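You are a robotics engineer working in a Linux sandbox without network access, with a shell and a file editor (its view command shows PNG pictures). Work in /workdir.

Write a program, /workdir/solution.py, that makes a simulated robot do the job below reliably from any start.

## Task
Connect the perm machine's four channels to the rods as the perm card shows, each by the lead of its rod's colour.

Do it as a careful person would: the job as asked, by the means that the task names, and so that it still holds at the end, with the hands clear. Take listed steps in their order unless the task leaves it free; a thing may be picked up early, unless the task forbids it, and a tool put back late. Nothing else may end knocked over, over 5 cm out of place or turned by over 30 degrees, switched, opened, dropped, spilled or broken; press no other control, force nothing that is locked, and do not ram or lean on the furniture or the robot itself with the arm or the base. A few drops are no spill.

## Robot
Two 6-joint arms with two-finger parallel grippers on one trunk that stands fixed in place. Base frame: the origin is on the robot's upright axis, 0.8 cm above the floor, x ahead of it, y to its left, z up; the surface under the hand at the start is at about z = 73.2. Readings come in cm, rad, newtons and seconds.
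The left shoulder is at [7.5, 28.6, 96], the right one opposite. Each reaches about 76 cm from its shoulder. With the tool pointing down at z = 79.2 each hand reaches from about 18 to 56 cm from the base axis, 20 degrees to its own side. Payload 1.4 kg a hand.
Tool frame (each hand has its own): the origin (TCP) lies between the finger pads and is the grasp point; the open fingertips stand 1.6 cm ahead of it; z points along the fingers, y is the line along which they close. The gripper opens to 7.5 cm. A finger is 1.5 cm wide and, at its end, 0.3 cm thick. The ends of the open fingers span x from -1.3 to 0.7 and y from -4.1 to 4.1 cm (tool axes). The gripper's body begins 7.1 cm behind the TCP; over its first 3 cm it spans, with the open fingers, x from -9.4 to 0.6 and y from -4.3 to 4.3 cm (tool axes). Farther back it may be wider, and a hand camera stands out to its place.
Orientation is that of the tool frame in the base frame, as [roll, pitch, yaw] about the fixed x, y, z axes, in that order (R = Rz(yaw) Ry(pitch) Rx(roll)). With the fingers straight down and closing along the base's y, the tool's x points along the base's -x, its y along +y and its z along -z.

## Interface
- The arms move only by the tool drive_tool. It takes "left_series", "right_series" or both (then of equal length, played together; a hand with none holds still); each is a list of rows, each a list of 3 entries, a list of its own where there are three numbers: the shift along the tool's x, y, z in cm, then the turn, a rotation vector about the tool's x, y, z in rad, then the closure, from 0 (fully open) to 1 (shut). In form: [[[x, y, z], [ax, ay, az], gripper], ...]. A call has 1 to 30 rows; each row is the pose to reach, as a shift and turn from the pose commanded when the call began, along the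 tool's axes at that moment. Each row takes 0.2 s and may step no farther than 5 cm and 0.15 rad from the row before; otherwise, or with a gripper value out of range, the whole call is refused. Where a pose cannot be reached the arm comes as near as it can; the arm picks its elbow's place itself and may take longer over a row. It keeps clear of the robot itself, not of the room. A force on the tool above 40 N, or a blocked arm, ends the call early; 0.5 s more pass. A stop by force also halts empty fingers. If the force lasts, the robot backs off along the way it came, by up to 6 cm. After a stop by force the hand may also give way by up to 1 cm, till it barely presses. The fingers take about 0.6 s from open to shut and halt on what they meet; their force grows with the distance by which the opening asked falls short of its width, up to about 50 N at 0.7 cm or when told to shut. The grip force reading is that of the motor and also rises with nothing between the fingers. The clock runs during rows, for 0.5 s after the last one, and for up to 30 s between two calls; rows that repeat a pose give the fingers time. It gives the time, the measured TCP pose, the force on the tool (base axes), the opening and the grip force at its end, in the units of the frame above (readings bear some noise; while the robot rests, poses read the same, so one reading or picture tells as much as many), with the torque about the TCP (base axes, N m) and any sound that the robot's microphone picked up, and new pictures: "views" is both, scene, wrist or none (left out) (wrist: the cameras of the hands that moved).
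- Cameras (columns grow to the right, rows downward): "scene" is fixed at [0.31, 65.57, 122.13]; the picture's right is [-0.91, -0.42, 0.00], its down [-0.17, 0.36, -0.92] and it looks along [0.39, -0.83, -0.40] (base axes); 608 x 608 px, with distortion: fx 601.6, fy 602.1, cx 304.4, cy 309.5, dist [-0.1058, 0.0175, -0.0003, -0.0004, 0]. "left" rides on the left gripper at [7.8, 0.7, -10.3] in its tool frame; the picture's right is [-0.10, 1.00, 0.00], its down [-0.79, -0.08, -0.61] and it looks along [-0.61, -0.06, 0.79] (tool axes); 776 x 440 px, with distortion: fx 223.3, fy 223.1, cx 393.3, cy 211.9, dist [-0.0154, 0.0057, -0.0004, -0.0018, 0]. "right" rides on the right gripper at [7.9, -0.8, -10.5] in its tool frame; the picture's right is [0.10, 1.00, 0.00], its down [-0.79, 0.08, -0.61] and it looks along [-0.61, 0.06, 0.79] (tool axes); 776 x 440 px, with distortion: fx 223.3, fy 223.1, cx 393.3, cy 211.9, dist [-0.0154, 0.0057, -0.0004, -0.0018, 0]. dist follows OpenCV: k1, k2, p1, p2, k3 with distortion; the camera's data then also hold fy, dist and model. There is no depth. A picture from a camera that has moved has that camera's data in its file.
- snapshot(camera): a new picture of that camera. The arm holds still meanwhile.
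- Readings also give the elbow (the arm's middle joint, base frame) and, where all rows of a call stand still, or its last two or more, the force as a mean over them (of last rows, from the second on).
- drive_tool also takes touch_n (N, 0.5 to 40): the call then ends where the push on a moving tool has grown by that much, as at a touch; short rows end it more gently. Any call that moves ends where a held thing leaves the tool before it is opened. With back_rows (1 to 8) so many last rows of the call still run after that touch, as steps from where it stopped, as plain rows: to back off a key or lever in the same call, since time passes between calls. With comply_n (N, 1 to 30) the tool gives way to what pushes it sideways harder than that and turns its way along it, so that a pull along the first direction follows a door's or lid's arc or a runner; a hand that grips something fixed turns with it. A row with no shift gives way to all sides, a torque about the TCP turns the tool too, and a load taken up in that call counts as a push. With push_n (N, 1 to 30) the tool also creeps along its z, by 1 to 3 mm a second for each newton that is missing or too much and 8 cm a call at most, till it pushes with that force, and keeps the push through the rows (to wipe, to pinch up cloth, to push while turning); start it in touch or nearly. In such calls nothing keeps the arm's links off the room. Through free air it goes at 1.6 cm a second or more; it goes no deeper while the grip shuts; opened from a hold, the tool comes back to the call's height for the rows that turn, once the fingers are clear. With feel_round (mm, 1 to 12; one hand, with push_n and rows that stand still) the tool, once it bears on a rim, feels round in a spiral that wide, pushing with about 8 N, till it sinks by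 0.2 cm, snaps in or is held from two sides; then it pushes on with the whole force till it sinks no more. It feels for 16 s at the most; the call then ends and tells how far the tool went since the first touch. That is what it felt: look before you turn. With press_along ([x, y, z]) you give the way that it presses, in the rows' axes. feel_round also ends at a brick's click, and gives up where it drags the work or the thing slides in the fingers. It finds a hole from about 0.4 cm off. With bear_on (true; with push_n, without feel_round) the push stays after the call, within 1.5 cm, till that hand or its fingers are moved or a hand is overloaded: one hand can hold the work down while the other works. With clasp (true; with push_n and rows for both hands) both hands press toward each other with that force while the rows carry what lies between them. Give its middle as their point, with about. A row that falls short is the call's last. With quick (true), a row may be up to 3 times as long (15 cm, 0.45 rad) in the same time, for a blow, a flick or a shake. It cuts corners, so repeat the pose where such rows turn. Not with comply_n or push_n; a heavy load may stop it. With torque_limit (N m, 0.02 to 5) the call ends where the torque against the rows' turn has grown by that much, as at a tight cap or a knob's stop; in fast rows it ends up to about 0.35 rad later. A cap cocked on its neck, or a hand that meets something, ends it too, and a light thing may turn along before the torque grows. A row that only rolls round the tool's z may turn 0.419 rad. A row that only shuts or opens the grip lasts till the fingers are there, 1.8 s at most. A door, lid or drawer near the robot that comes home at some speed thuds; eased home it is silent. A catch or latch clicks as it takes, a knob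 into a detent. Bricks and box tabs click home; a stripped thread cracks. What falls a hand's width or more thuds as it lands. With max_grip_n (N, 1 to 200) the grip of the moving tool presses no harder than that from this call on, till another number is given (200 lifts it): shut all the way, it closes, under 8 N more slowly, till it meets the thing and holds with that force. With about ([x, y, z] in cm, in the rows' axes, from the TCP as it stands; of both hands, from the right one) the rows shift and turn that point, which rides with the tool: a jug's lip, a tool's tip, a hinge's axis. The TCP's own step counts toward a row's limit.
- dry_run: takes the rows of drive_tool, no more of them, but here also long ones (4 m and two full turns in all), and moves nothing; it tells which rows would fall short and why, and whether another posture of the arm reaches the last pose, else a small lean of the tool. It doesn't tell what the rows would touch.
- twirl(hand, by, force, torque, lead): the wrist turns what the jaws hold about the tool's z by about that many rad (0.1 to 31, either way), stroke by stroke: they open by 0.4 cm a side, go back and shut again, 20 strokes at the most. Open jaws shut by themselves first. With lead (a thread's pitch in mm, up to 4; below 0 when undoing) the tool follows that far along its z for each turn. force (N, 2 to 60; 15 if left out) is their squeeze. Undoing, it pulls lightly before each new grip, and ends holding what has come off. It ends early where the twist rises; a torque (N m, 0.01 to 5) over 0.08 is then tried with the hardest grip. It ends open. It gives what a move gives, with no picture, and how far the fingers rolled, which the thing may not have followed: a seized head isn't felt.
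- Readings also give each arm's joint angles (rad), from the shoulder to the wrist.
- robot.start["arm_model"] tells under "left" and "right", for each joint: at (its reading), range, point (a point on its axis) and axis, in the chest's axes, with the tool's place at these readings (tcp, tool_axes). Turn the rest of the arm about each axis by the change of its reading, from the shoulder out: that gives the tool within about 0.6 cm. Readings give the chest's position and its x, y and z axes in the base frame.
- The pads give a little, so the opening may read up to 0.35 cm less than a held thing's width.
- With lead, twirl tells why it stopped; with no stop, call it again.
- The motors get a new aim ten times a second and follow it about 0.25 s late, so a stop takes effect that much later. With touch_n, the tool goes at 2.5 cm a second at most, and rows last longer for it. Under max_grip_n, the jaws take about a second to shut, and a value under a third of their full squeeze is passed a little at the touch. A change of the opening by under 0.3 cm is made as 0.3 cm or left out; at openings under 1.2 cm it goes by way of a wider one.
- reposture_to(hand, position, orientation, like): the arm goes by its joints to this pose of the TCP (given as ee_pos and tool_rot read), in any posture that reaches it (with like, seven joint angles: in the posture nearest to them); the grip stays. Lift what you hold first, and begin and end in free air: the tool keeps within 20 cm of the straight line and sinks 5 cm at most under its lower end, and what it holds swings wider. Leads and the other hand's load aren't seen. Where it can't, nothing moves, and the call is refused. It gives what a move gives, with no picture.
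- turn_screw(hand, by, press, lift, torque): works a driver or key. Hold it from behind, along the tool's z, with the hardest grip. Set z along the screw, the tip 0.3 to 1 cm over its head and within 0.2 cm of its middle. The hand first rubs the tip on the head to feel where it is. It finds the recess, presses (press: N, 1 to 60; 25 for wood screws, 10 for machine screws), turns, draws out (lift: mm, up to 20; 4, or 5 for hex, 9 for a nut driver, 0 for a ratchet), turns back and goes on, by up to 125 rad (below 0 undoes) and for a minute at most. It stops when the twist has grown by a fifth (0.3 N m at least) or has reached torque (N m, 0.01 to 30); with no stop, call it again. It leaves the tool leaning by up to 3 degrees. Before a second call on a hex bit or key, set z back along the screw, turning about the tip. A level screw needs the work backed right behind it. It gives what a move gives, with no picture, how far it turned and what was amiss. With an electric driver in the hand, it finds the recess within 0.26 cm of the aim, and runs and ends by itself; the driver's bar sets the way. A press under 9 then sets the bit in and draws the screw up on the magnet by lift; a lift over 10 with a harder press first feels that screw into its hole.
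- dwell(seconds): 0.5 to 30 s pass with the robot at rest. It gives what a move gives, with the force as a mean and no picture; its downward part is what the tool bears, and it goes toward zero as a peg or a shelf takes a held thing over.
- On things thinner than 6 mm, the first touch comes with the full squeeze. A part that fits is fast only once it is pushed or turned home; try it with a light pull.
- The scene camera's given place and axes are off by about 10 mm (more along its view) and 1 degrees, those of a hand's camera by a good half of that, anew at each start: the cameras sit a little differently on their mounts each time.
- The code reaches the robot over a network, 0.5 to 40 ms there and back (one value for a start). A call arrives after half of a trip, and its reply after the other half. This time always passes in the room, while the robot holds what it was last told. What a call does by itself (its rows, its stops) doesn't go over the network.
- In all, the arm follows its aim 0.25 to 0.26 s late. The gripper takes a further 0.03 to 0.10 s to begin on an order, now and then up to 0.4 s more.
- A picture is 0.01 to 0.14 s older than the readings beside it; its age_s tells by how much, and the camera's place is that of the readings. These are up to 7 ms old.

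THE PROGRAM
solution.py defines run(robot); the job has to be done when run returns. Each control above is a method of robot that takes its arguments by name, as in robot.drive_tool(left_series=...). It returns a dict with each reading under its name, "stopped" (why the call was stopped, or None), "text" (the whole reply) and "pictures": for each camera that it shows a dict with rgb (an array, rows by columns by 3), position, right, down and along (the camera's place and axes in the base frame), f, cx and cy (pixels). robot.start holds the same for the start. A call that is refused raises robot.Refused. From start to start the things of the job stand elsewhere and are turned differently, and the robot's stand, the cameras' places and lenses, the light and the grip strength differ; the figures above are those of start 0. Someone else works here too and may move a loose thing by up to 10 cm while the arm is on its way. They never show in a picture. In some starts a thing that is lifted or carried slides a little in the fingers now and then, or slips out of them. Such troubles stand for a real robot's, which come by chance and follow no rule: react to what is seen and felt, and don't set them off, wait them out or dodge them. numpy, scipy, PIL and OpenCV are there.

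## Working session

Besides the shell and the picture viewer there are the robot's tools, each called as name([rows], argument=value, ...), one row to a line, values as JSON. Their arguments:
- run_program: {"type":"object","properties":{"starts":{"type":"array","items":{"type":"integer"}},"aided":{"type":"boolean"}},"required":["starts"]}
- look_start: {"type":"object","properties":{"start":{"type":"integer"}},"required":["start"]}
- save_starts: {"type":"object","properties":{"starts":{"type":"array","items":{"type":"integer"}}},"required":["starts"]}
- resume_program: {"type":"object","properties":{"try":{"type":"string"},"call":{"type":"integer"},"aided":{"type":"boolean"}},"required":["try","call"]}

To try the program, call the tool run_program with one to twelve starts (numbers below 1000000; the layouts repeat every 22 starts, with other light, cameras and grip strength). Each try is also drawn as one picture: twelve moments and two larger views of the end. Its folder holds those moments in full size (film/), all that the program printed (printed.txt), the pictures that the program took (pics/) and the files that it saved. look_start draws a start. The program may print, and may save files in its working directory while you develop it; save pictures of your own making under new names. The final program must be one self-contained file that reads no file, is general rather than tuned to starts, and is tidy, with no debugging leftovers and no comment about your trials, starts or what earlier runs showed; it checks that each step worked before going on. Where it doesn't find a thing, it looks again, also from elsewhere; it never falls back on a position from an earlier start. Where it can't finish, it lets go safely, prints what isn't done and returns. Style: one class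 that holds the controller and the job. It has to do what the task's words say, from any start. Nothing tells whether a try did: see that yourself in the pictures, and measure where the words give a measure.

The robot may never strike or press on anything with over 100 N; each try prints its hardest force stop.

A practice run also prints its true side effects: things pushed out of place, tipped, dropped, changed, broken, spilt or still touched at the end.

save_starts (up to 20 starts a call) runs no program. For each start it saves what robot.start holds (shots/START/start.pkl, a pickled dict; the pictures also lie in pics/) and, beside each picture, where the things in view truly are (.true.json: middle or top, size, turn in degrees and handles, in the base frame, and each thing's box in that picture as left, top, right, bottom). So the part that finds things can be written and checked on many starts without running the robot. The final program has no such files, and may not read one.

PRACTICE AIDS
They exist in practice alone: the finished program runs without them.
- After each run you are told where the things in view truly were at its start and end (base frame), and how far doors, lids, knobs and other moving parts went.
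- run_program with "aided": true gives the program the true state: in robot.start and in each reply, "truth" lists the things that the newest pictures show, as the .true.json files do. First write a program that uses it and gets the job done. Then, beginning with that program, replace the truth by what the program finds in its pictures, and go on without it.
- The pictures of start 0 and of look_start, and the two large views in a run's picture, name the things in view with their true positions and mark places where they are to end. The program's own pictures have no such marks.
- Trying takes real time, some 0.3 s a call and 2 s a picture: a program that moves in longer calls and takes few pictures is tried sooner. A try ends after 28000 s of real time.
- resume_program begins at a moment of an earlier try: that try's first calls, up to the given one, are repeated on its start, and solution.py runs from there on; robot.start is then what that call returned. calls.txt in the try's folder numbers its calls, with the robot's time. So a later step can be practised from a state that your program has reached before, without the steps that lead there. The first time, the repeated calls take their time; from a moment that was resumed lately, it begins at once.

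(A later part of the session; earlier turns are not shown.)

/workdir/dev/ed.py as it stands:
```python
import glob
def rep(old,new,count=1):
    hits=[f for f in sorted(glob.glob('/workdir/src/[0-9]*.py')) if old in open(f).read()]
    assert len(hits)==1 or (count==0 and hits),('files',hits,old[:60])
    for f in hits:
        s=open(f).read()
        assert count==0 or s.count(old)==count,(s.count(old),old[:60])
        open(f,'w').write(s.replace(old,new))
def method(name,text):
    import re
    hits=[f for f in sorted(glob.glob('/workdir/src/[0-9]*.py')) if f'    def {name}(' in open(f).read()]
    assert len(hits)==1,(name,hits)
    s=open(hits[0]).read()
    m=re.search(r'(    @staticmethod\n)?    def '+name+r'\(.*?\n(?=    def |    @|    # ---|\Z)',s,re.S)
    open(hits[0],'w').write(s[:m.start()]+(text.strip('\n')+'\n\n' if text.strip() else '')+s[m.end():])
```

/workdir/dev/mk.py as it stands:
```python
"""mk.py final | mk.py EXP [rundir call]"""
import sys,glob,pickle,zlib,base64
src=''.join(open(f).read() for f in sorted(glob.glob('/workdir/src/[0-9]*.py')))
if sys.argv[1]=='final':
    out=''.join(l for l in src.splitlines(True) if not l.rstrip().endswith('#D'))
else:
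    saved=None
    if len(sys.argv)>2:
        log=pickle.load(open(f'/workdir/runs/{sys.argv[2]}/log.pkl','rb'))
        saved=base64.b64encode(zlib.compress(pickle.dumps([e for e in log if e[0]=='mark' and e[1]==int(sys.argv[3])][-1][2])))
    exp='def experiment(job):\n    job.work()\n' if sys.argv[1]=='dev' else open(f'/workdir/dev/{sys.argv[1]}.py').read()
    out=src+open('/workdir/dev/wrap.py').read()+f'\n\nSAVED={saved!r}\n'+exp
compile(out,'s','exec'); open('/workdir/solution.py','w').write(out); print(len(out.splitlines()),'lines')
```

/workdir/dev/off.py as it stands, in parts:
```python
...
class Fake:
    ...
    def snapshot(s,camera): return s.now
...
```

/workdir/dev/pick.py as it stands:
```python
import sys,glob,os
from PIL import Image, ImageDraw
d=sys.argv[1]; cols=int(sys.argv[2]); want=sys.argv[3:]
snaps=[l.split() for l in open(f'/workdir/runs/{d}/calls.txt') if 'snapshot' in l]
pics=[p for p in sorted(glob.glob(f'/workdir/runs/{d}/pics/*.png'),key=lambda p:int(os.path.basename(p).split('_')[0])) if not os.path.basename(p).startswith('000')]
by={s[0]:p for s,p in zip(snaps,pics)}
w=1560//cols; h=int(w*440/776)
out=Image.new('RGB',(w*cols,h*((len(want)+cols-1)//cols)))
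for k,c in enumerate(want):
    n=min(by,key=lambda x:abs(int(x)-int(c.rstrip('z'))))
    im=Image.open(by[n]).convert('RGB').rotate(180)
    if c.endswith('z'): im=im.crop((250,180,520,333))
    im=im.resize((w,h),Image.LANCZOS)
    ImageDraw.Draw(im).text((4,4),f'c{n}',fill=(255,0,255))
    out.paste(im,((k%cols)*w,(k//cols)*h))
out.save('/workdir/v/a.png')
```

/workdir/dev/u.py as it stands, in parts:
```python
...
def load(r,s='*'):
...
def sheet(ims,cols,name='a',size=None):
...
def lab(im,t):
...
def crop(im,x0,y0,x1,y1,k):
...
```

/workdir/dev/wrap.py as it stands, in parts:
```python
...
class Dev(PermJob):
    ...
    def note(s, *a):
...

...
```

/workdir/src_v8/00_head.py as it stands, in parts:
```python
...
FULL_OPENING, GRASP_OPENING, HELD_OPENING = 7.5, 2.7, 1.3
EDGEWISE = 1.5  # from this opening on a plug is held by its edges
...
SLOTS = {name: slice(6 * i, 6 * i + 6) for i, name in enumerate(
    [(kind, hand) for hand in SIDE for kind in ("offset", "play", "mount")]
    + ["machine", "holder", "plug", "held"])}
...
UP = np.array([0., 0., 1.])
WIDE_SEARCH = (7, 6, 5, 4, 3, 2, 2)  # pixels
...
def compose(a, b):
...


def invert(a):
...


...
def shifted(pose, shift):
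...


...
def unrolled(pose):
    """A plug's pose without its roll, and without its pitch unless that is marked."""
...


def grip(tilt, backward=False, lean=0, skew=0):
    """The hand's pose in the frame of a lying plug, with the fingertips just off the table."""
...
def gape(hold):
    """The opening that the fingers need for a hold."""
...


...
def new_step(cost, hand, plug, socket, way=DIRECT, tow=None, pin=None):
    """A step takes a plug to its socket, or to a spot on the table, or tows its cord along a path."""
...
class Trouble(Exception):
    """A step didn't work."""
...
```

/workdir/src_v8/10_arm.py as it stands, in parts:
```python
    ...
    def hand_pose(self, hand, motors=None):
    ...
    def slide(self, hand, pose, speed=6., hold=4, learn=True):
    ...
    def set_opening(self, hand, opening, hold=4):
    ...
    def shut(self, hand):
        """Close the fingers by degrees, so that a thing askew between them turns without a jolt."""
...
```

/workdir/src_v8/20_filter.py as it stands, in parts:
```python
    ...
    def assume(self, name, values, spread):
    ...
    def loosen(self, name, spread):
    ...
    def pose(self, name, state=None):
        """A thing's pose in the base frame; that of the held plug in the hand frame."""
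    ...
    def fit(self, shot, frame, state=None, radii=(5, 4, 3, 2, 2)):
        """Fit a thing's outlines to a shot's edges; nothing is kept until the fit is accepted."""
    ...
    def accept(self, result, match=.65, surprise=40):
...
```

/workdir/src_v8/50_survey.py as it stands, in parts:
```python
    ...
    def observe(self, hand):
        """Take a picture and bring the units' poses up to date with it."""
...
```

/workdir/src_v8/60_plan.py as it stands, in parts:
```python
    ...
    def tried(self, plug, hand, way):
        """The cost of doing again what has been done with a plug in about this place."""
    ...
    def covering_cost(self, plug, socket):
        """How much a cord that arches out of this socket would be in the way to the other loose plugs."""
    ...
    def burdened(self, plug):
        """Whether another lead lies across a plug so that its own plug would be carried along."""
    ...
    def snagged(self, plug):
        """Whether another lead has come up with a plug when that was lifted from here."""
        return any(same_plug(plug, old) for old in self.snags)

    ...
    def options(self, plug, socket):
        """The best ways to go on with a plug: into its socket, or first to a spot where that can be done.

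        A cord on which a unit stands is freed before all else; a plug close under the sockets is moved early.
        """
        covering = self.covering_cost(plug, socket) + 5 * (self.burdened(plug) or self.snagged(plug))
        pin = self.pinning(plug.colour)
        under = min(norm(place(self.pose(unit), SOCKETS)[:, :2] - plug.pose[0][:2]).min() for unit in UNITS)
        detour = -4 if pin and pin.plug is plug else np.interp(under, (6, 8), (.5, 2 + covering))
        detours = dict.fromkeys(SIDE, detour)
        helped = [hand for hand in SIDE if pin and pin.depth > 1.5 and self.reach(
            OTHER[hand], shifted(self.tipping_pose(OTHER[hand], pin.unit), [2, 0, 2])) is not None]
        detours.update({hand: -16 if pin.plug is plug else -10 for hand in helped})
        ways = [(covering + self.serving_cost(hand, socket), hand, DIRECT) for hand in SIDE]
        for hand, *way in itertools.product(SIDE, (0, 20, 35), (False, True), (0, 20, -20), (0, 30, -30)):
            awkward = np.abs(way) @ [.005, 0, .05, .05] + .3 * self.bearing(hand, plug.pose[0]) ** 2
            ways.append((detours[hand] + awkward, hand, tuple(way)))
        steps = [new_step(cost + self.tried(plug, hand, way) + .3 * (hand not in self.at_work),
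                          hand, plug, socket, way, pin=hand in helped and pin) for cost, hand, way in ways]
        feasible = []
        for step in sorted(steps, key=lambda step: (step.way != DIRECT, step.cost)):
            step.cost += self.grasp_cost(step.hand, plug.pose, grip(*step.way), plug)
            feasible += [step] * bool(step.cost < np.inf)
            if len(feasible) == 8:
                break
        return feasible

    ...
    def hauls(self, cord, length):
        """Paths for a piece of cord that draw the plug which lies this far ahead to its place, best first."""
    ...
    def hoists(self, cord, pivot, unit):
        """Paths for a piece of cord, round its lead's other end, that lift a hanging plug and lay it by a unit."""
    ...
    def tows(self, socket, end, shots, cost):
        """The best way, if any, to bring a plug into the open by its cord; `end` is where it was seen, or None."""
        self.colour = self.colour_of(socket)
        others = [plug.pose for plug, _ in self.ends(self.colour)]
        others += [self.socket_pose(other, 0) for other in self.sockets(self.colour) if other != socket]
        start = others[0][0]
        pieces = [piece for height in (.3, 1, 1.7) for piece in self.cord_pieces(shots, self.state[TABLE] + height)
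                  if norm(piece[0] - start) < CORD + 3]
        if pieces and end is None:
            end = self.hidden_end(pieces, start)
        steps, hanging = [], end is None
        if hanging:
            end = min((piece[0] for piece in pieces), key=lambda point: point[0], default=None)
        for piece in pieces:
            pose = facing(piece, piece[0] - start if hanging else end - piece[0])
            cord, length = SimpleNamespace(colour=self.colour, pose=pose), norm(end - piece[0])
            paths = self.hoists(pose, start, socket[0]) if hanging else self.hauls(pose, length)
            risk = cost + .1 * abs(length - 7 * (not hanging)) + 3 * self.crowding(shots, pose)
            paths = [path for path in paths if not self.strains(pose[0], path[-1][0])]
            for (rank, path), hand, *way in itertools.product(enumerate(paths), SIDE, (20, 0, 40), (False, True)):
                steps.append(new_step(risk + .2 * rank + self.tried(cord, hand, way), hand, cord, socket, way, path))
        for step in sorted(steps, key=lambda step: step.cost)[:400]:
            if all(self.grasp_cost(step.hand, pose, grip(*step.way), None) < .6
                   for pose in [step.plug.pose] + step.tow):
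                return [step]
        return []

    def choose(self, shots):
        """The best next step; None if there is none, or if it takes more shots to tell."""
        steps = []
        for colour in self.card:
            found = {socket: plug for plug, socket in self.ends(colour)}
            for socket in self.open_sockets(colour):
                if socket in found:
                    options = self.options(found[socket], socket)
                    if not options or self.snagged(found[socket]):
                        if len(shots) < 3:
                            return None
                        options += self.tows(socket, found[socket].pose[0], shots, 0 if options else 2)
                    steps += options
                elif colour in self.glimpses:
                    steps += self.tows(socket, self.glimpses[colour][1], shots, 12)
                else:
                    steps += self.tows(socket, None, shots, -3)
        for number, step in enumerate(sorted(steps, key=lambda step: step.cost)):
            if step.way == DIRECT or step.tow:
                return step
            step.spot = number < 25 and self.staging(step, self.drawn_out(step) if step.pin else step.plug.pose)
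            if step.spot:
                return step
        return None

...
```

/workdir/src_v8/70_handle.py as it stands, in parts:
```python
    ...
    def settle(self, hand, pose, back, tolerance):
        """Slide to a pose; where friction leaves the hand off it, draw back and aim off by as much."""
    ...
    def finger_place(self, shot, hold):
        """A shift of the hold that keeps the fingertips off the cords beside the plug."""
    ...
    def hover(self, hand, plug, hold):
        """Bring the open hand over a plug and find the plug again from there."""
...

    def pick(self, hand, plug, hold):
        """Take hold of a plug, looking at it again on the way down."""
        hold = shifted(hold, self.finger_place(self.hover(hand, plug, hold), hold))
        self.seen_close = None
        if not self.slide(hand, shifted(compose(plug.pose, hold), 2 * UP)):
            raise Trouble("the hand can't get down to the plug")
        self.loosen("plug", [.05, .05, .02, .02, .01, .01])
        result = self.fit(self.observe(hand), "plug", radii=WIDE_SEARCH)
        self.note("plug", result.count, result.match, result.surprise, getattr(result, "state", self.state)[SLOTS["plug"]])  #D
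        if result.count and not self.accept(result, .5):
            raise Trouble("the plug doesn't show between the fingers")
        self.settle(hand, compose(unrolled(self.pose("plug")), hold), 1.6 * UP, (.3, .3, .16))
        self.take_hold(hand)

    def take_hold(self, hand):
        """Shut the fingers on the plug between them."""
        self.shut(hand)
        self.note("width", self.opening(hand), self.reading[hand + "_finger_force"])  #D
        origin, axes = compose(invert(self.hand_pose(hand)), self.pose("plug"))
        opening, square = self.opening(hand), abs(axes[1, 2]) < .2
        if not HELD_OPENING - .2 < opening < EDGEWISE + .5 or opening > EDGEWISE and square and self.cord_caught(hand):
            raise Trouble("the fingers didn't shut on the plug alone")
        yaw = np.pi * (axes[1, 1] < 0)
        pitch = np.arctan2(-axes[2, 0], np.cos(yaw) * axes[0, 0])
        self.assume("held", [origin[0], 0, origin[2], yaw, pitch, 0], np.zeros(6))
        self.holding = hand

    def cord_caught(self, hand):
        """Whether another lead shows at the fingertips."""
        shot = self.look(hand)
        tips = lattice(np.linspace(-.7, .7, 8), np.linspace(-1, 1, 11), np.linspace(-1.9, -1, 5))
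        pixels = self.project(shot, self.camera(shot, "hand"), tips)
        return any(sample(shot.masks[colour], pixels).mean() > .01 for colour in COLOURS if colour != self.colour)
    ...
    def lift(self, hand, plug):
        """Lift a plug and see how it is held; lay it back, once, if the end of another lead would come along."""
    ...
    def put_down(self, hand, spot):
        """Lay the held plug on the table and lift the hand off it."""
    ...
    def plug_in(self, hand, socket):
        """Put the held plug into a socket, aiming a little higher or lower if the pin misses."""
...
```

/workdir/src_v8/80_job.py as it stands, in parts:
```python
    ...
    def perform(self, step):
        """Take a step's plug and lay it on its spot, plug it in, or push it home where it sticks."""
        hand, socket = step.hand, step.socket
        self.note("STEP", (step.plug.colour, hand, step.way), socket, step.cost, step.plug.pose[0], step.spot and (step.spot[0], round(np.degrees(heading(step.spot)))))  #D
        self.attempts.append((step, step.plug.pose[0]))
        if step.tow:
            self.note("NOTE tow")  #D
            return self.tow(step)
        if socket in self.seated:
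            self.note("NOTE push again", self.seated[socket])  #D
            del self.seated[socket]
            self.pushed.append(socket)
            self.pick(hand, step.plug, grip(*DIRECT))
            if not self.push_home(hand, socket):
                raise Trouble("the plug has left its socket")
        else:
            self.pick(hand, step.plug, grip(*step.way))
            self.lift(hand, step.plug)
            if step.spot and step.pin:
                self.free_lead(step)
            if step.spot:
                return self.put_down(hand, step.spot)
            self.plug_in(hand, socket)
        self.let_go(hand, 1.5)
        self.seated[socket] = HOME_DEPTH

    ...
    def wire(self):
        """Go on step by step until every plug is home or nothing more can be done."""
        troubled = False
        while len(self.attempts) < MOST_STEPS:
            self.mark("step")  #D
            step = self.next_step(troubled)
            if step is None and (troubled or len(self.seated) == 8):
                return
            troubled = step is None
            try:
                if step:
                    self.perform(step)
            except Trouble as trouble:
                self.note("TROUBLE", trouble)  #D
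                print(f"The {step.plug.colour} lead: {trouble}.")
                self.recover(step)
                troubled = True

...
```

View /workdir/v/a.png

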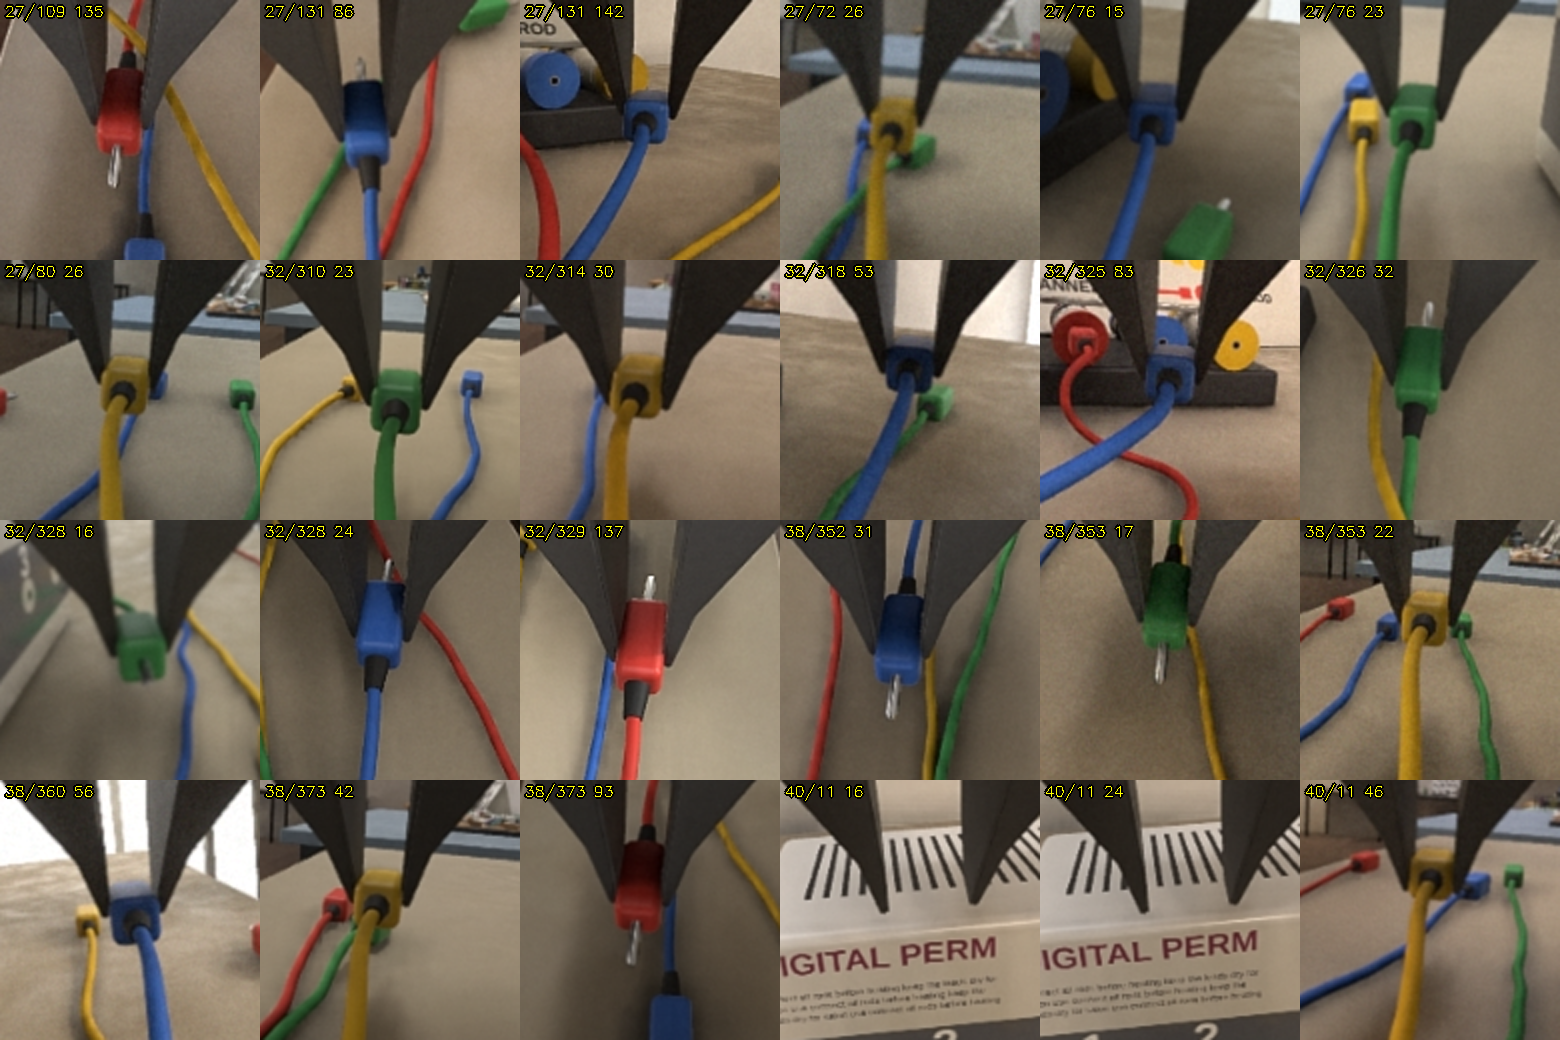

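```bash
cd /workdir; python - <<'E'
import pickle,numpy as np
res=[x for x in pickle.load(open('/tmp/caught.pkl','rb')) if x['r']>=32 and len(x['ws'])==4]
a=np.array([[w for w,f in x['ws']] for x in res]); print(len(a),np.percentile(a,[1,10,50,90,97,99],axis=0).T)
for x in res:
    if x['ws'][2][0]>1.45 or x['ws'][1][0]>1.74 or x['ws'][3][0]>1.36: print(x['r'],x['st'],x['i'],x['blocked'],x['px'],x['way'],x['ws'])
E
cat > solution.py <<'E'
def run(robot):
    hand = min(("left", "right"), key=lambda h: robot.start[h + "_ee_pos"][2])
    out = [robot.start[hand + "_width"], robot.start[hand + "_force"]]
    robot.snapshot(camera=hand)
    for opening in (2.05, 1.65, 1.25, 0):
        r = robot.drive_tool(**{hand + "_series": [[[0, 0, 0], [0, 0, 0], 1 - opening / 7.5]] * (1 if opening else 5)})
        out.append((r[hand + "_width"], r[hand + "_finger_force"]))
        robot.snapshot(camera=hand)
    print(out)
E
```

```text
568 [[1.98   1.99   2.     2.05   2.08   2.1   ]
 [1.58   1.6    1.62   1.71   1.72   1.7766]
 [1.3    1.34   1.36   1.38   1.52   1.6761]
 [1.27   1.29   1.3    1.33   1.33   1.6461]]
32 315 17 0.0 52 (20, False, 20, 30) [(1.95, 0), (1.6, 3), (1.54, 24), (1.31, 54)]
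32 329 129 0.0 -1 (45, False, 0, 0) [(2.0, 0), (1.82, 15), (1.79, 37), (1.76, 55)]
32 329 290 0.0 -1 (0, True, 20, 0) [(2.0, 0), (1.89, 15), (1.86, 44), (1.86, 43)]
38 343 125 0.01 -1 (45, False, 0, 0) [(2.02, 1), (1.68, 3), (1.52, 12), (0.29, 38)]
38 351 69 0.0 -1 (45, False, 0, 0) [(2.09, 0), (1.85, 20), (1.84, 55), (1.84, 55)]
38 351 78 0.0 0 (45, False, 0, 0) [(2.01, 0), (1.89, 21), (1.82, 55), (1.82, 55)]
38 357 15 0.14 0 (0, True, 20, 0) [(2.01, 0), (1.71, 4), (1.55, 26), (1.3, 52)]
40 11 16 0.22 -1 (0, True, 20, 0) [(2.0, 0), (1.66, 4), (1.59, 25), (1.59, 60)]
40 11 24 0.17 -1 (20, False, 20, 0) [(2.08, 0), (1.64, 13), (1.61, 29), (1.59, 60)]
40 11 32 0.01 -1 (20, True, 20, 0) [(2.0, 1), (1.64, 2), (1.56, 25), (1.56, 61)]
40 11 127 0.01 -1 (45, False, 0, 0) [(2.0, 0), (1.79, 12), (1.79, 36), (1.79, 60)]
40 11 136 0.0 207 (35, True, 0, 0) [(2.0, 0), (1.79, 12), (1.79, 36), (1.79, 60)]
40 11 219 0.5 183 (45, False, 0, 0) [(2.05, 0), (1.77, 6), (1.35, 8), (1.3, 61)]
41 11 16 0.23 0 (0, True, 20, 0) [(2.0, 0), (1.61, 0), (1.51, 18), (1.51, 60)]
41 11 21 0.24 47 (45, False, 0, 0) [(2.08, 0), (1.72, 2), (1.46, 14), (1.33, 60)]
41 4 15 0.0 111 (0, False, 20, 0) [(2.01, 0), (1.68, 4), (1.57, 33), (1.57, 32)]
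42 400 15 0.0 148 (0, False, 20, 0) [(2.02, 0), (1.7, 5), (1.57, 33), (1.31, 54)]
42 402 22 0.0 0 (0, False, -20, 0) [(2.0, 0), (1.71, 6), (1.62, 25), (1.48, 59)]
42 403 18 0.0 0 (20, False, 20, 30) [(2.01, 0), (1.67, 3), (1.6, 23), (1.29, 54)]
42 407 16 0.19 34 (0, True, 20, 0) [(2.0, 0), (1.63, 2), (1.52, 31), (1.45, 60)]
42 415 17 0.0 0 (20, True, 20, 0) [(1.99, 0), (1.65, 2), (1.54, 22), (1.32, 58)]
42 415 21 0.3 10 (0, False, 0, 0) [(2.04, 0), (1.71, 4), (1.57, 18), (1.46, 58)]
42 415 35 0.17 0 (45, False, 0, 0) [(2.02, 0), (1.68, 4), (1.48, 12), (1.32, 58)]
```

resume_program(try="047_start484", call=237)

```text
start 484: the program ran to its end; ended at 438 s after 9 calls; force stops 0; side effects: perm blue lead b is still touched; perm yellow lead is still touched; picture: runs/048_start484/film.png
truly, at the start (base frame, cm): red lead middle [31.9, -18.0, 74.9]; red plug middle [28.3, 5.0, 75.3], turned -171.0 degrees; red plug middle [35.2, -41.0, 75.3], turned -171.0 degrees; blue lead middle [33.8, -3.5, 74.9]; blue plug middle [30.8, 19.6, 75.3], turned -173.0 degrees; blue plug middle [36.6, -26.6, 75.3], turned -173.0 degrees; yellow lead middle [45.5, -21.0, 74.9]; yellow plug middle [38.6, 1.2, 75.3], turned -163.0 degrees; yellow plug middle [52.3, -43.3, 75.3], turned -163.0 degrees; green lead middle [40.8, -8.8, 74.9]; green plug middle [37.8, 14.3, 75.3], turned -173.0 degrees; green plug middle [43.4, -32.0, 75.3], turned -173.0 degrees; perm rod holder middle [54.0, -22.1, 78.0], turned -85.0 degrees; perm machine middle [52.7, 3.3, 80.4], turned -81.0 degrees
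truly, at the end (base frame, cm): red lead middle [31.2, -8.9, 75.8]; red plug middle [28.4, 10.0, 75.3], turned 153.0 degrees; red plug middle [48.4, -19.8, 78.8], turned -88.0 degrees; blue lead middle [32.4, -3.6, 74.9]; blue plug middle [30.8, 19.6, 75.3], turned -175.0 degrees; blue plug middle [36.9, -26.3, 75.3], turned -164.0 degrees; yellow lead middle [38.2, -17.8, 76.0]; yellow plug middle [46.0, -0.3, 78.8], turned 100.0 degrees; yellow plug middle [41.8, -39.9, 75.4], turned -163.0 degrees; green lead middle [35.5, -6.7, 76.5]; green plug middle [45.2, 4.4, 78.8], turned 99.0 degrees; green plug middle [48.2, -15.0, 78.8], turned -87.0 degrees; perm rod holder middle [55.7, -21.8, 77.9], turned -87.0 degrees; perm machine middle [52.7, 3.3, 80.4], turned -81.0 degrees
[2.7, [0.5, -0.9, 1.9], (2.0, 0.0), (1.68, 3.6), (1.5, 11.3), (1.35, 50.0)]
```

resume_program(try="047_start484", call=299)

```text
start 484: the program ran to its end; ended at 556 s after 9 calls; force stops 0; side effects: perm yellow lead b is still touched; perm red lead is still touched; perm yellow lead is still touched; picture: runs/049_start484/film.png
truly, at the start (base frame, cm): red lead middle [31.9, -18.0, 74.9]; red plug middle [28.3, 5.0, 75.3], turned -171.0 degrees; red plug middle [35.2, -41.0, 75.3], turned -171.0 degrees; blue lead middle [33.8, -3.5, 74.9]; blue plug middle [30.8, 19.6, 75.3], turned -173.0 degrees; blue plug middle [36.6, -26.6, 75.3], turned -173.0 degrees; yellow lead middle [45.5, -21.0, 74.9]; yellow plug middle [38.6, 1.2, 75.3], turned -163.0 degrees; yellow plug middle [52.3, -43.3, 75.3], turned -163.0 degrees; green lead middle [40.8, -8.8, 74.9]; green plug middle [37.8, 14.3, 75.3], turned -173.0 degrees; green plug middle [43.4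, -32.0, 75.3], turned -173.0 degrees; perm rod holder middle [54.0, -22.1, 78.0], turned -85.0 degrees; perm machine middle [52.7, 3.3, 80.4], turned -81.0 degrees
truly, at the end (base frame, cm): red lead middle [34.2, -5.2, 75.9]; red plug middle [26.4, 16.2, 75.3], turned -168.0 degrees; red plug middle [48.6, -20.1, 78.8], turned -86.0 degrees; blue lead middle [35.2, -10.7, 75.6]; blue plug middle [31.0, 11.5, 75.3], turned -180.0 degrees; blue plug middle [49.0, -24.9, 78.8], turned -86.0 degrees; yellow lead middle [39.7, -13.7, 76.1]; yellow plug middle [46.0, -0.3, 78.8], turned 100.0 degrees; yellow plug middle [36.3, -9.7, 75.6], turned 127.0 degrees; green lead middle [35.6, -7.0, 76.4]; green plug middle [45.2, 4.4, 78.8], turned 99.0 degrees; green plug middle [48.3, -15.3, 78.8], turned -86.0 degrees; perm machine middle [52.7, 3.3, 80.4], turned -81.0 degrees; perm rod holder middle [56.0, -22.0, 77.9], turned -86.0 degrees
[2.73, [0.1, -1.8, 4.7], (2.02, 0.9), (1.73, 3.9), (1.55, 15.2), (1.32, 50.4)]
```

```bash
cd /workdir; cp dev/final_v8.py solution.py; cd dev; python - <<'E'
from u import *
import os
ims=[]
d='/workdir/runs/047_start484'
key=lambda p:int(os.path.basename(p).split('_')[0])
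snaps=[l.split()[0] for l in open(d+'/calls.txt') if 'snapshot' in l]
pics=[p for p in sorted(glob.glob(d+'/pics/*.png'),key=key) if key(p)]
for r,c in ((48,'243'),(49,'305')):
    fs=sorted(glob.glob(f'/workdir/runs/0{r}_start484/pics/*.png'),key=key)[-5:]+[pics[snaps.index(c)]]
    ims+=[crop(np.ascontiguousarray(cv2.imread(f)[::-1,::-1,::-1]),340,205,426,291,3) for f in fs]
sheet(ims,6,'a')
E
```

```text
(no output)
```

View /workdir/v/a.png

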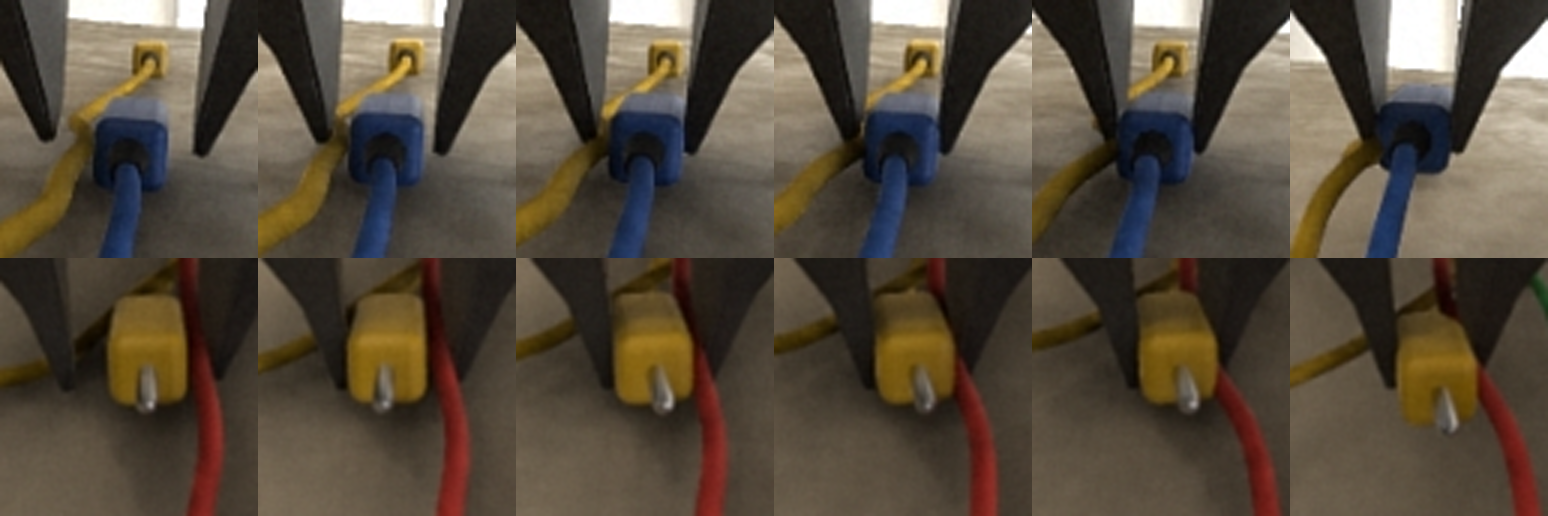

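```bash
cd /workdir; python - <<'E'
import pickle,numpy as np,collections
res=[x for x in pickle.load(open('/tmp/caught.pkl','rb')) if x['r']>=32 and len(x['ws'])==4 and x['way'][2]==0]
print(sorted(collections.Counter(x['ws'][2][0] for x in res if x['ws'][2][0]>1.37).items()))
print([(x['r'],x['st'],x['i'],x['blocked'],x['ws'][2]) for x in res if 1.40<x['ws'][2][0]<1.46])
E
python - <<'E'
import re
s=''.join('S' if 'snapshot' in l else 'd' for l in open('/workdir/runs/047_start485/calls.txt'))
print([(m.start()+1,len(m[0])) for m in re.finditer('d{5,}',s)])
E
```

```text
[(1.38, 121), (1.39, 9), (1.4, 8), (1.45, 1), (1.46, 1), (1.48, 1), (1.52, 1), (1.57, 1), (1.79, 3), (1.82, 1), (1.84, 1)]
[(38, '351', 119, 0.36, (1.45, 10))]
[(38, 6), (45, 6), (58, 8), (88, 6), (101, 6), (127, 6), (140, 6), (181, 6), (194, 6), (201, 5), (215, 8), (238, 6), (264, 6), (271, 5), (287, 8), (319, 6), (336, 8), (365, 6), (382, 6), (389, 7), (413, 8), (437, 9), (479, 8), (520, 9), (546, 11), (568, 11), (586, 6), (616, 6), (627, 6), (653, 6)]
```

```bash
cd /workdir; python dev/pick.py 047_start485 4 374 379 381z 388z 397 412z 436z 478z 519z 545z 567z 585z
```

```text
(no output)
```

View /workdir/v/a.png

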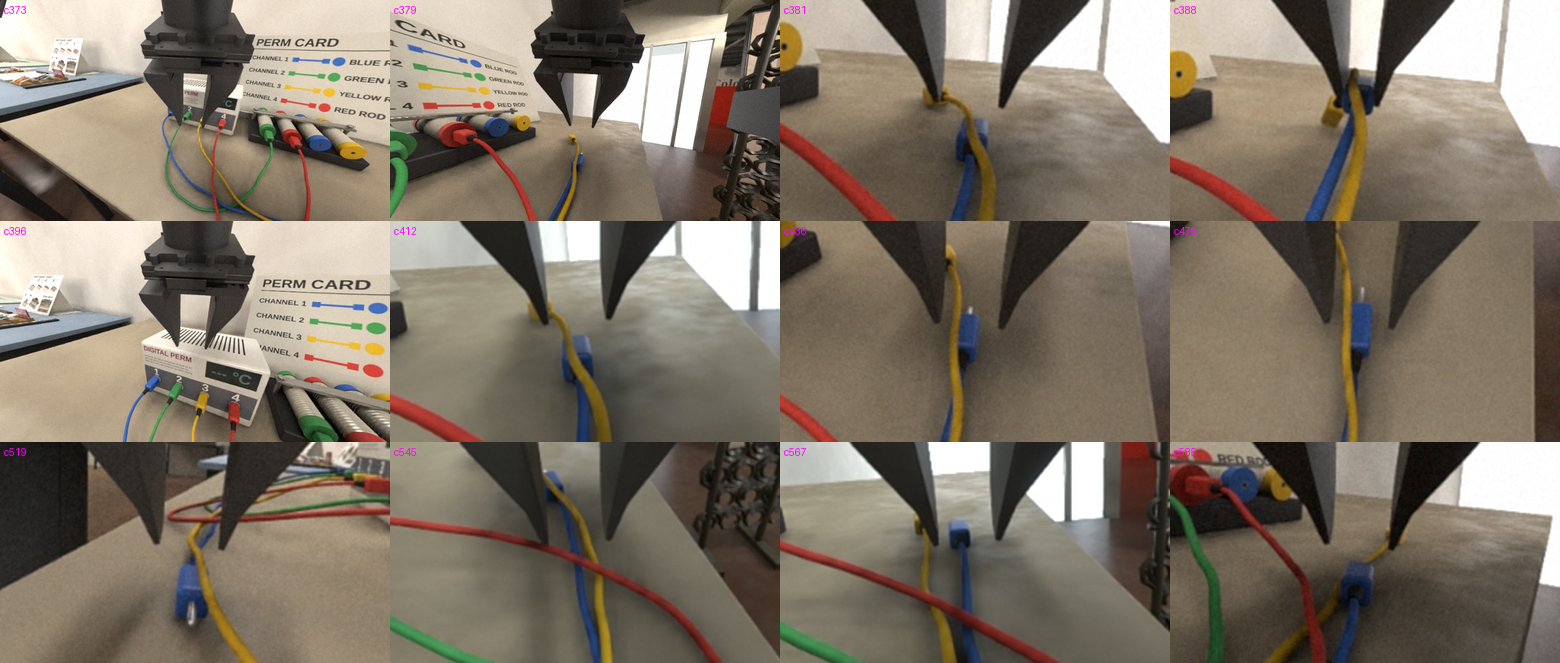

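```bash
cd /workdir/dev; python - <<'E'
from ed import *
method('shut','''
    def pinch(self, hand):
        """Close the fingers by degrees to a light grip, so that a thing askew between them turns without a jolt."""
        for opening in np.arange(1.25, self.opening(hand) - .4, .4)[::-1]:
            self.set_opening(hand, opening, 0)
''')
rep('''        self.shut(hand)
        self.note("cord width"''','''        self.pinch(hand)
        self.set_opening(hand, 0)
        self.note("cord width"''')
method('pick','''
    def pick(self, hand, plug, hold):
        """Take hold of a plug, looking at it again on the way down. False if cords left room only at its top."""
        shift = self.finger_place(self.hover(hand, plug, hold), hold)
        self.seen_close = None
        for rise in np.arange(shift[2], .7, .3):
            raised, doubt = shifted(hold, [shift[0], 0, rise]), 1 if rise == shift[2] else 6
            if not self.slide(hand, shifted(compose(unrolled(self.pose("plug")), raised), 2 * UP)):
                raise Trouble("the hand can't get down to the plug")
            self.loosen("plug", doubt * np.array([.05, .05, .02, .02, .01, .01]))
            result = self.fit(self.observe(hand), "plug", radii=WIDE_SEARCH)
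            self.note("plug", result.count, result.match, result.surprise, getattr(result, "state", self.state)[SLOTS["plug"]])  #D
            if result.count and not self.accept(result, .5):
                raise Trouble("the plug doesn't show between the fingers")
            self.settle(hand, compose(unrolled(self.pose("plug")), raised), 1.6 * UP, (.3, .3, .16))
            if self.take_hold(hand):
                return rise < .5
            self.note("NOTE pinched", rise, self.opening(hand))  #D
            self.set_opening(hand, gape(hold))
        self.snags.append(plug)
        raise Trouble("another cord gets between the fingers")
''')
method('take_hold','''
    def take_hold(self, hand):
        """Shut the fingers on the plug between them; False if they meet a cord too, which only a light grip tells."""
        self.pinch(hand)
        square = abs(self.hand_pose(hand)[1][:, 1] @ self.pose("plug")[1][:, 2]) < .2
        if self.opening(hand) > HELD_OPENING + (.13 if square else .4) and self.cord_caught(hand):
            return False
        self.set_opening(hand, 0)
        self.note("width", self.opening(hand), self.reading[hand + "_finger_force"])  #D
        if not HELD_OPENING - .2 < self.opening(hand) < EDGEWISE + .5:
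            raise Trouble("the fingers didn't shut on the plug alone")
        origin, axes = compose(invert(self.hand_pose(hand)), self.pose("plug"))
        yaw = np.pi * (axes[1, 1] < 0)
        pitch = np.arctan2(-axes[2, 0], np.cos(yaw) * axes[0, 0])
        self.assume("held", [origin[0], 0, origin[2], yaw, pitch, 0], np.zeros(6))
        self.holding = hand
        return True
''')
rep('''            self.pick(hand, step.plug, grip(*step.way))
            self.lift(hand, step.plug)
''','''            firm = self.pick(hand, step.plug, grip(*step.way))
            self.lift(hand, step.plug)
''')
rep('''                return self.put_down(hand, step.spot)
            self.plug_in(hand, socket)''','''                return self.put_down(hand, step.spot)
            if not firm:
                raise Trouble("the plug has to be taken again in a clear place")
            self.plug_in(hand, socket)''')
rep('''        covering = self.covering_cost(plug, socket) + 5 * (self.burdened(plug) or self.snagged(plug))
''','''        covering = self.covering_cost(plug, socket) + 5 * self.burdened(plug)
''')
rep('''        steps = [new_step(cost + self.tried(plug, hand, way) + .3 * (hand not in self.at_work),
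''','''        steps = [new_step(cost + self.tried(plug, hand, way) + 10 * self.snagged(plug) + .3 * (hand not in self.at_work),
''')
rep('''                        options += self.tows(socket, found[socket].pose[0], shots, 0 if options else 2)
''','''                        towed = sum(old.socket == socket for old, _ in self.attempts if old.tow)
                        options += self.tows(socket, found[socket].pose[0], shots, 5.5 + 2 * towed if options else 2)
''')
rep('''        """Whether another lead has come up with a plug when that was lifted from here."""''','''        """Whether another lead was caught with a plug, and nothing has been moved since."""''')
rep('''            paths = self.hoists(pose, start, socket[0]) if hanging else self.hauls(pose, length)
''','''            if length < 3.5 and not hanging:
                continue
            paths = self.hoists(pose, start, socket[0]) if hanging else self.hauls(pose, length)
''')
rep('''                    self.perform(step)
''','''                    self.perform(step)
                    self.snags = []
''')
E
grep -n "self.shut\|def shut" ../src/*.py; python mk.py final; awk 'length>120{print FILENAME": "FNR}' ../solution.py; grep -h "] plug \|] width" ../runs/040_start11/notes.txt ../runs/038_start351/notes.txt ../runs/032_start329/notes.txt | grep -B1 "width 1.[78]" | cut -c1-130
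```

```text
1927 lines
../solution.py: 1341
[c431 p126 930s] plug 14 0.50 7.60 [46.84 -8.49  0.97 -0.52  0.07  0.01]
[c436 p126 937s] width 1.79 60.30
[c457 p135 984s] plug 40 0.85 1.69 [46.29 -8.14  1.22  2.63 -0.12  0.48]
[c464 p135 994s] width 1.79 60.50
--
[c204 p68 412s] plug 29 0.66 2.27 [45.51  7.46  0.9  -0.02  0.15  0.12]
[c209 p68 418s] width 1.84 55.30
[c230 p77 462s] plug 28 0.93 7.55 [44.58  7.76  1.16  0.11  0.18  0.64]
[c235 p77 468s] width 1.82 54.90
--
[c391 p128 853s] plug 28 0.89 0.18 [43.55 19.68  0.95  1.37 -0.03 -0.57]
[c400 p128 867s] width 1.76 55.40
--
[c874 p289 1784s] plug 63 0.79 9.29 [45.51 10.51  1.08 -0.94  0.09 -0.32]
[c883 p289 1798s] width 1.86 43.00
[c944 p314 1932s] plug 53 0.98 1.64 [45.45 10.04  0.95 -0.93  0.32 -0.25]
[c949 p314 1939s] width 1.81 55.30
```

```bash
cd /workdir/dev; python - <<'E'
from ed import *
rep('''        if self.opening(hand) > HELD_OPENING + (.13 if square else .4) and self.cord_caught(hand):''','''        if square and self.opening(hand) > HELD_OPENING + .13 and self.cord_caught(hand):''')
rep('''        steps = [new_step(cost + self.tried(plug, hand, way) + 10 * self.snagged(plug) + .3 * (hand not in self.at_work),
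''','''        delay = 10 * self.snagged(plug)
        steps = [new_step(cost + delay + self.tried(plug, hand, way) + .3 * (hand not in self.at_work),
''')
E
python mk.py dev
```

```text
2029 lines
```

run_program(starts=[484])

```text
start 484: the program ran to its end; ended at 739 s after 402 calls; force stops 0; side effects: none; picture: runs/050_start484/film.png
truly, at the start (base frame, cm): red lead middle [31.9, -18.0, 74.9]; red plug middle [28.3, 5.0, 75.3], turned -171.0 degrees; red plug middle [35.2, -41.0, 75.3], turned -171.0 degrees; blue lead middle [33.8, -3.5, 74.9]; blue plug middle [30.8, 19.6, 75.3], turned -173.0 degrees; blue plug middle [36.6, -26.6, 75.3], turned -173.0 degrees; yellow lead middle [45.5, -21.0, 74.9]; yellow plug middle [38.6, 1.2, 75.3], turned -163.0 degrees; yellow plug middle [52.3, -43.3, 75.3], turned -163.0 degrees; green lead middle [40.8, -8.8, 74.9]; green plug middle [37.8, 14.3, 75.3], turned -173.0 degrees; green plug middle [43.4, -32.0, 75.3], turned -173.0 degrees; perm rod holder middle [54.0, -22.1, 78.0], turned -85.0 degrees; perm machine middle [52.7, 3.3, 80.4], turned -81.0 degrees
truly, at the end (base frame, cm): red lead middle [36.1, -13.1, 76.5]; red plug middle [47.5, -3.9, 78.8], turned 94.0 degrees; red plug middle [48.6, -20.0, 78.8], turned -86.0 degrees; blue lead middle [40.1, -7.7, 77.4]; blue plug middle [46.4, 10.4, 78.8], turned 94.0 degrees; blue plug middle [48.9, -24.8, 78.8], turned -87.0 degrees; yellow lead middle [38.9, -14.9, 76.1]; yellow plug middle [47.1, 0.8, 78.8], turned 94.0 degrees; yellow plug middle [49.3, -29.6, 78.8], turned -86.0 degrees; green lead middle [36.1, -6.0, 76.6]; green plug middle [46.8, 5.6, 78.8], turned 94.0 degrees; green plug middle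 [48.3, -15.2, 78.8], turned -86.0 degrees
Done: the four channels are connected to the rods as the card shows.
seated 8 steps 12 ssssssss [1.24 1.2  1.32 1.27 1.3  1.31 1.3  1.37]
```

```bash
cd /workdir/dev; python steps.py 50; grep "MARK step\|STEP\|STOP" ../runs/050_start484/notes.txt | cut -c1-130; grep -B4 -A3 "STOP" ../runs/050_start484/notes.txt | cut -c1-170
```

```text
050_start484: yRh3~0f0, 0 gRh0~0f0, 0 bRh2~0b0, 0 bRh2✓ yRh3✓ rRm3✓ rRh1✓ gRm1~35f0, 0 yRm2✓ gRm1✓ gRh0✓ bRm0(h c374p119)✓
[c26 p11 61s] MARK step
[c30 p13 67s] STEP ('yellow', 'right', (0, False, 0, 0)) ('holder', 3) -3.86 [ 52.62 -42.9   74.67] (array([ 42.  , -46.28,  74.71
[c46 p16 98s] MARK step
[c50 p18 106s] STEP ('green', 'right', (0, False, 0, 0)) ('holder', 0) 0.79 [ 43.84 -32.01  74.67] (array([ 40.  , -48.3 ,  74.61]
[c65 p21 134s] MARK step
[c69 p23 144s] STEP ('blue', 'right', (0, True, 0, 0)) ('holder', 2) 4.42 [ 36.8  -26.58  74.83] (array([ 42.  , -28.24,  74.77]),
[c84 p26 174s] MARK step
[c87 p27 182s] STEP ('blue', 'right', (45, False, 0, 0)) ('holder', 2) 2.51 [ 41.86 -28.01  74.85] None
[c125 p40 247s] MARK step
[c127 p41 252s] STEP ('yellow', 'right', (45, False, 0, 0)) ('holder', 3) 1.74 [ 43.13 -49.81  74.79] None
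[c161 p51 311s] MARK step
[c163 p52 317s] STEP ('red', 'right', (45, False, 0, 0)) ('machine', 3) 4.46 [28.4   4.74 74.9 ] None
[c197 p63 376s] MARK step
[c199 p64 381s] STEP ('red', 'right', (45, False, 0, 0)) ('holder', 1) 1.26 [ 35.26 -41.04  74.87] None
[c231 p74 436s] MARK step
[c233 p75 441s] STEP ('green', 'right', (35, False, 0, 0)) ('machine', 1) 6.03 [40.94 -1.91 74.86] (array([36.  ,  1.79, 74.88]), 
[c250 p78 472s] MARK step
[c252 p79 478s] STEP ('yellow', 'right', (45, False, 0, 0)) ('machine', 2) 3.70 [38.91 -0.47 74.87] None
[c282 p88 528s] MARK step
[c284 p89 533s] STEP ('green', 'right', (45, False, 0, 0)) ('machine', 1) 1.09 [35.54  1.87 74.92] None
[c316 p99 588s] MARK step
[c318 p100 592s] STEP ('green', 'right', (45, False, 0, 0)) ('holder', 0) 0.23 [ 38.44 -36.64  74.93] None
[c351 p110 650s] MARK step
[c353 p111 654s] STEP ('blue', 'right', (45, False, 0, 0)) ('machine', 0) 0.79 [31.49 11.14 74.93] None
[c397 p127 726s] MARK step
```

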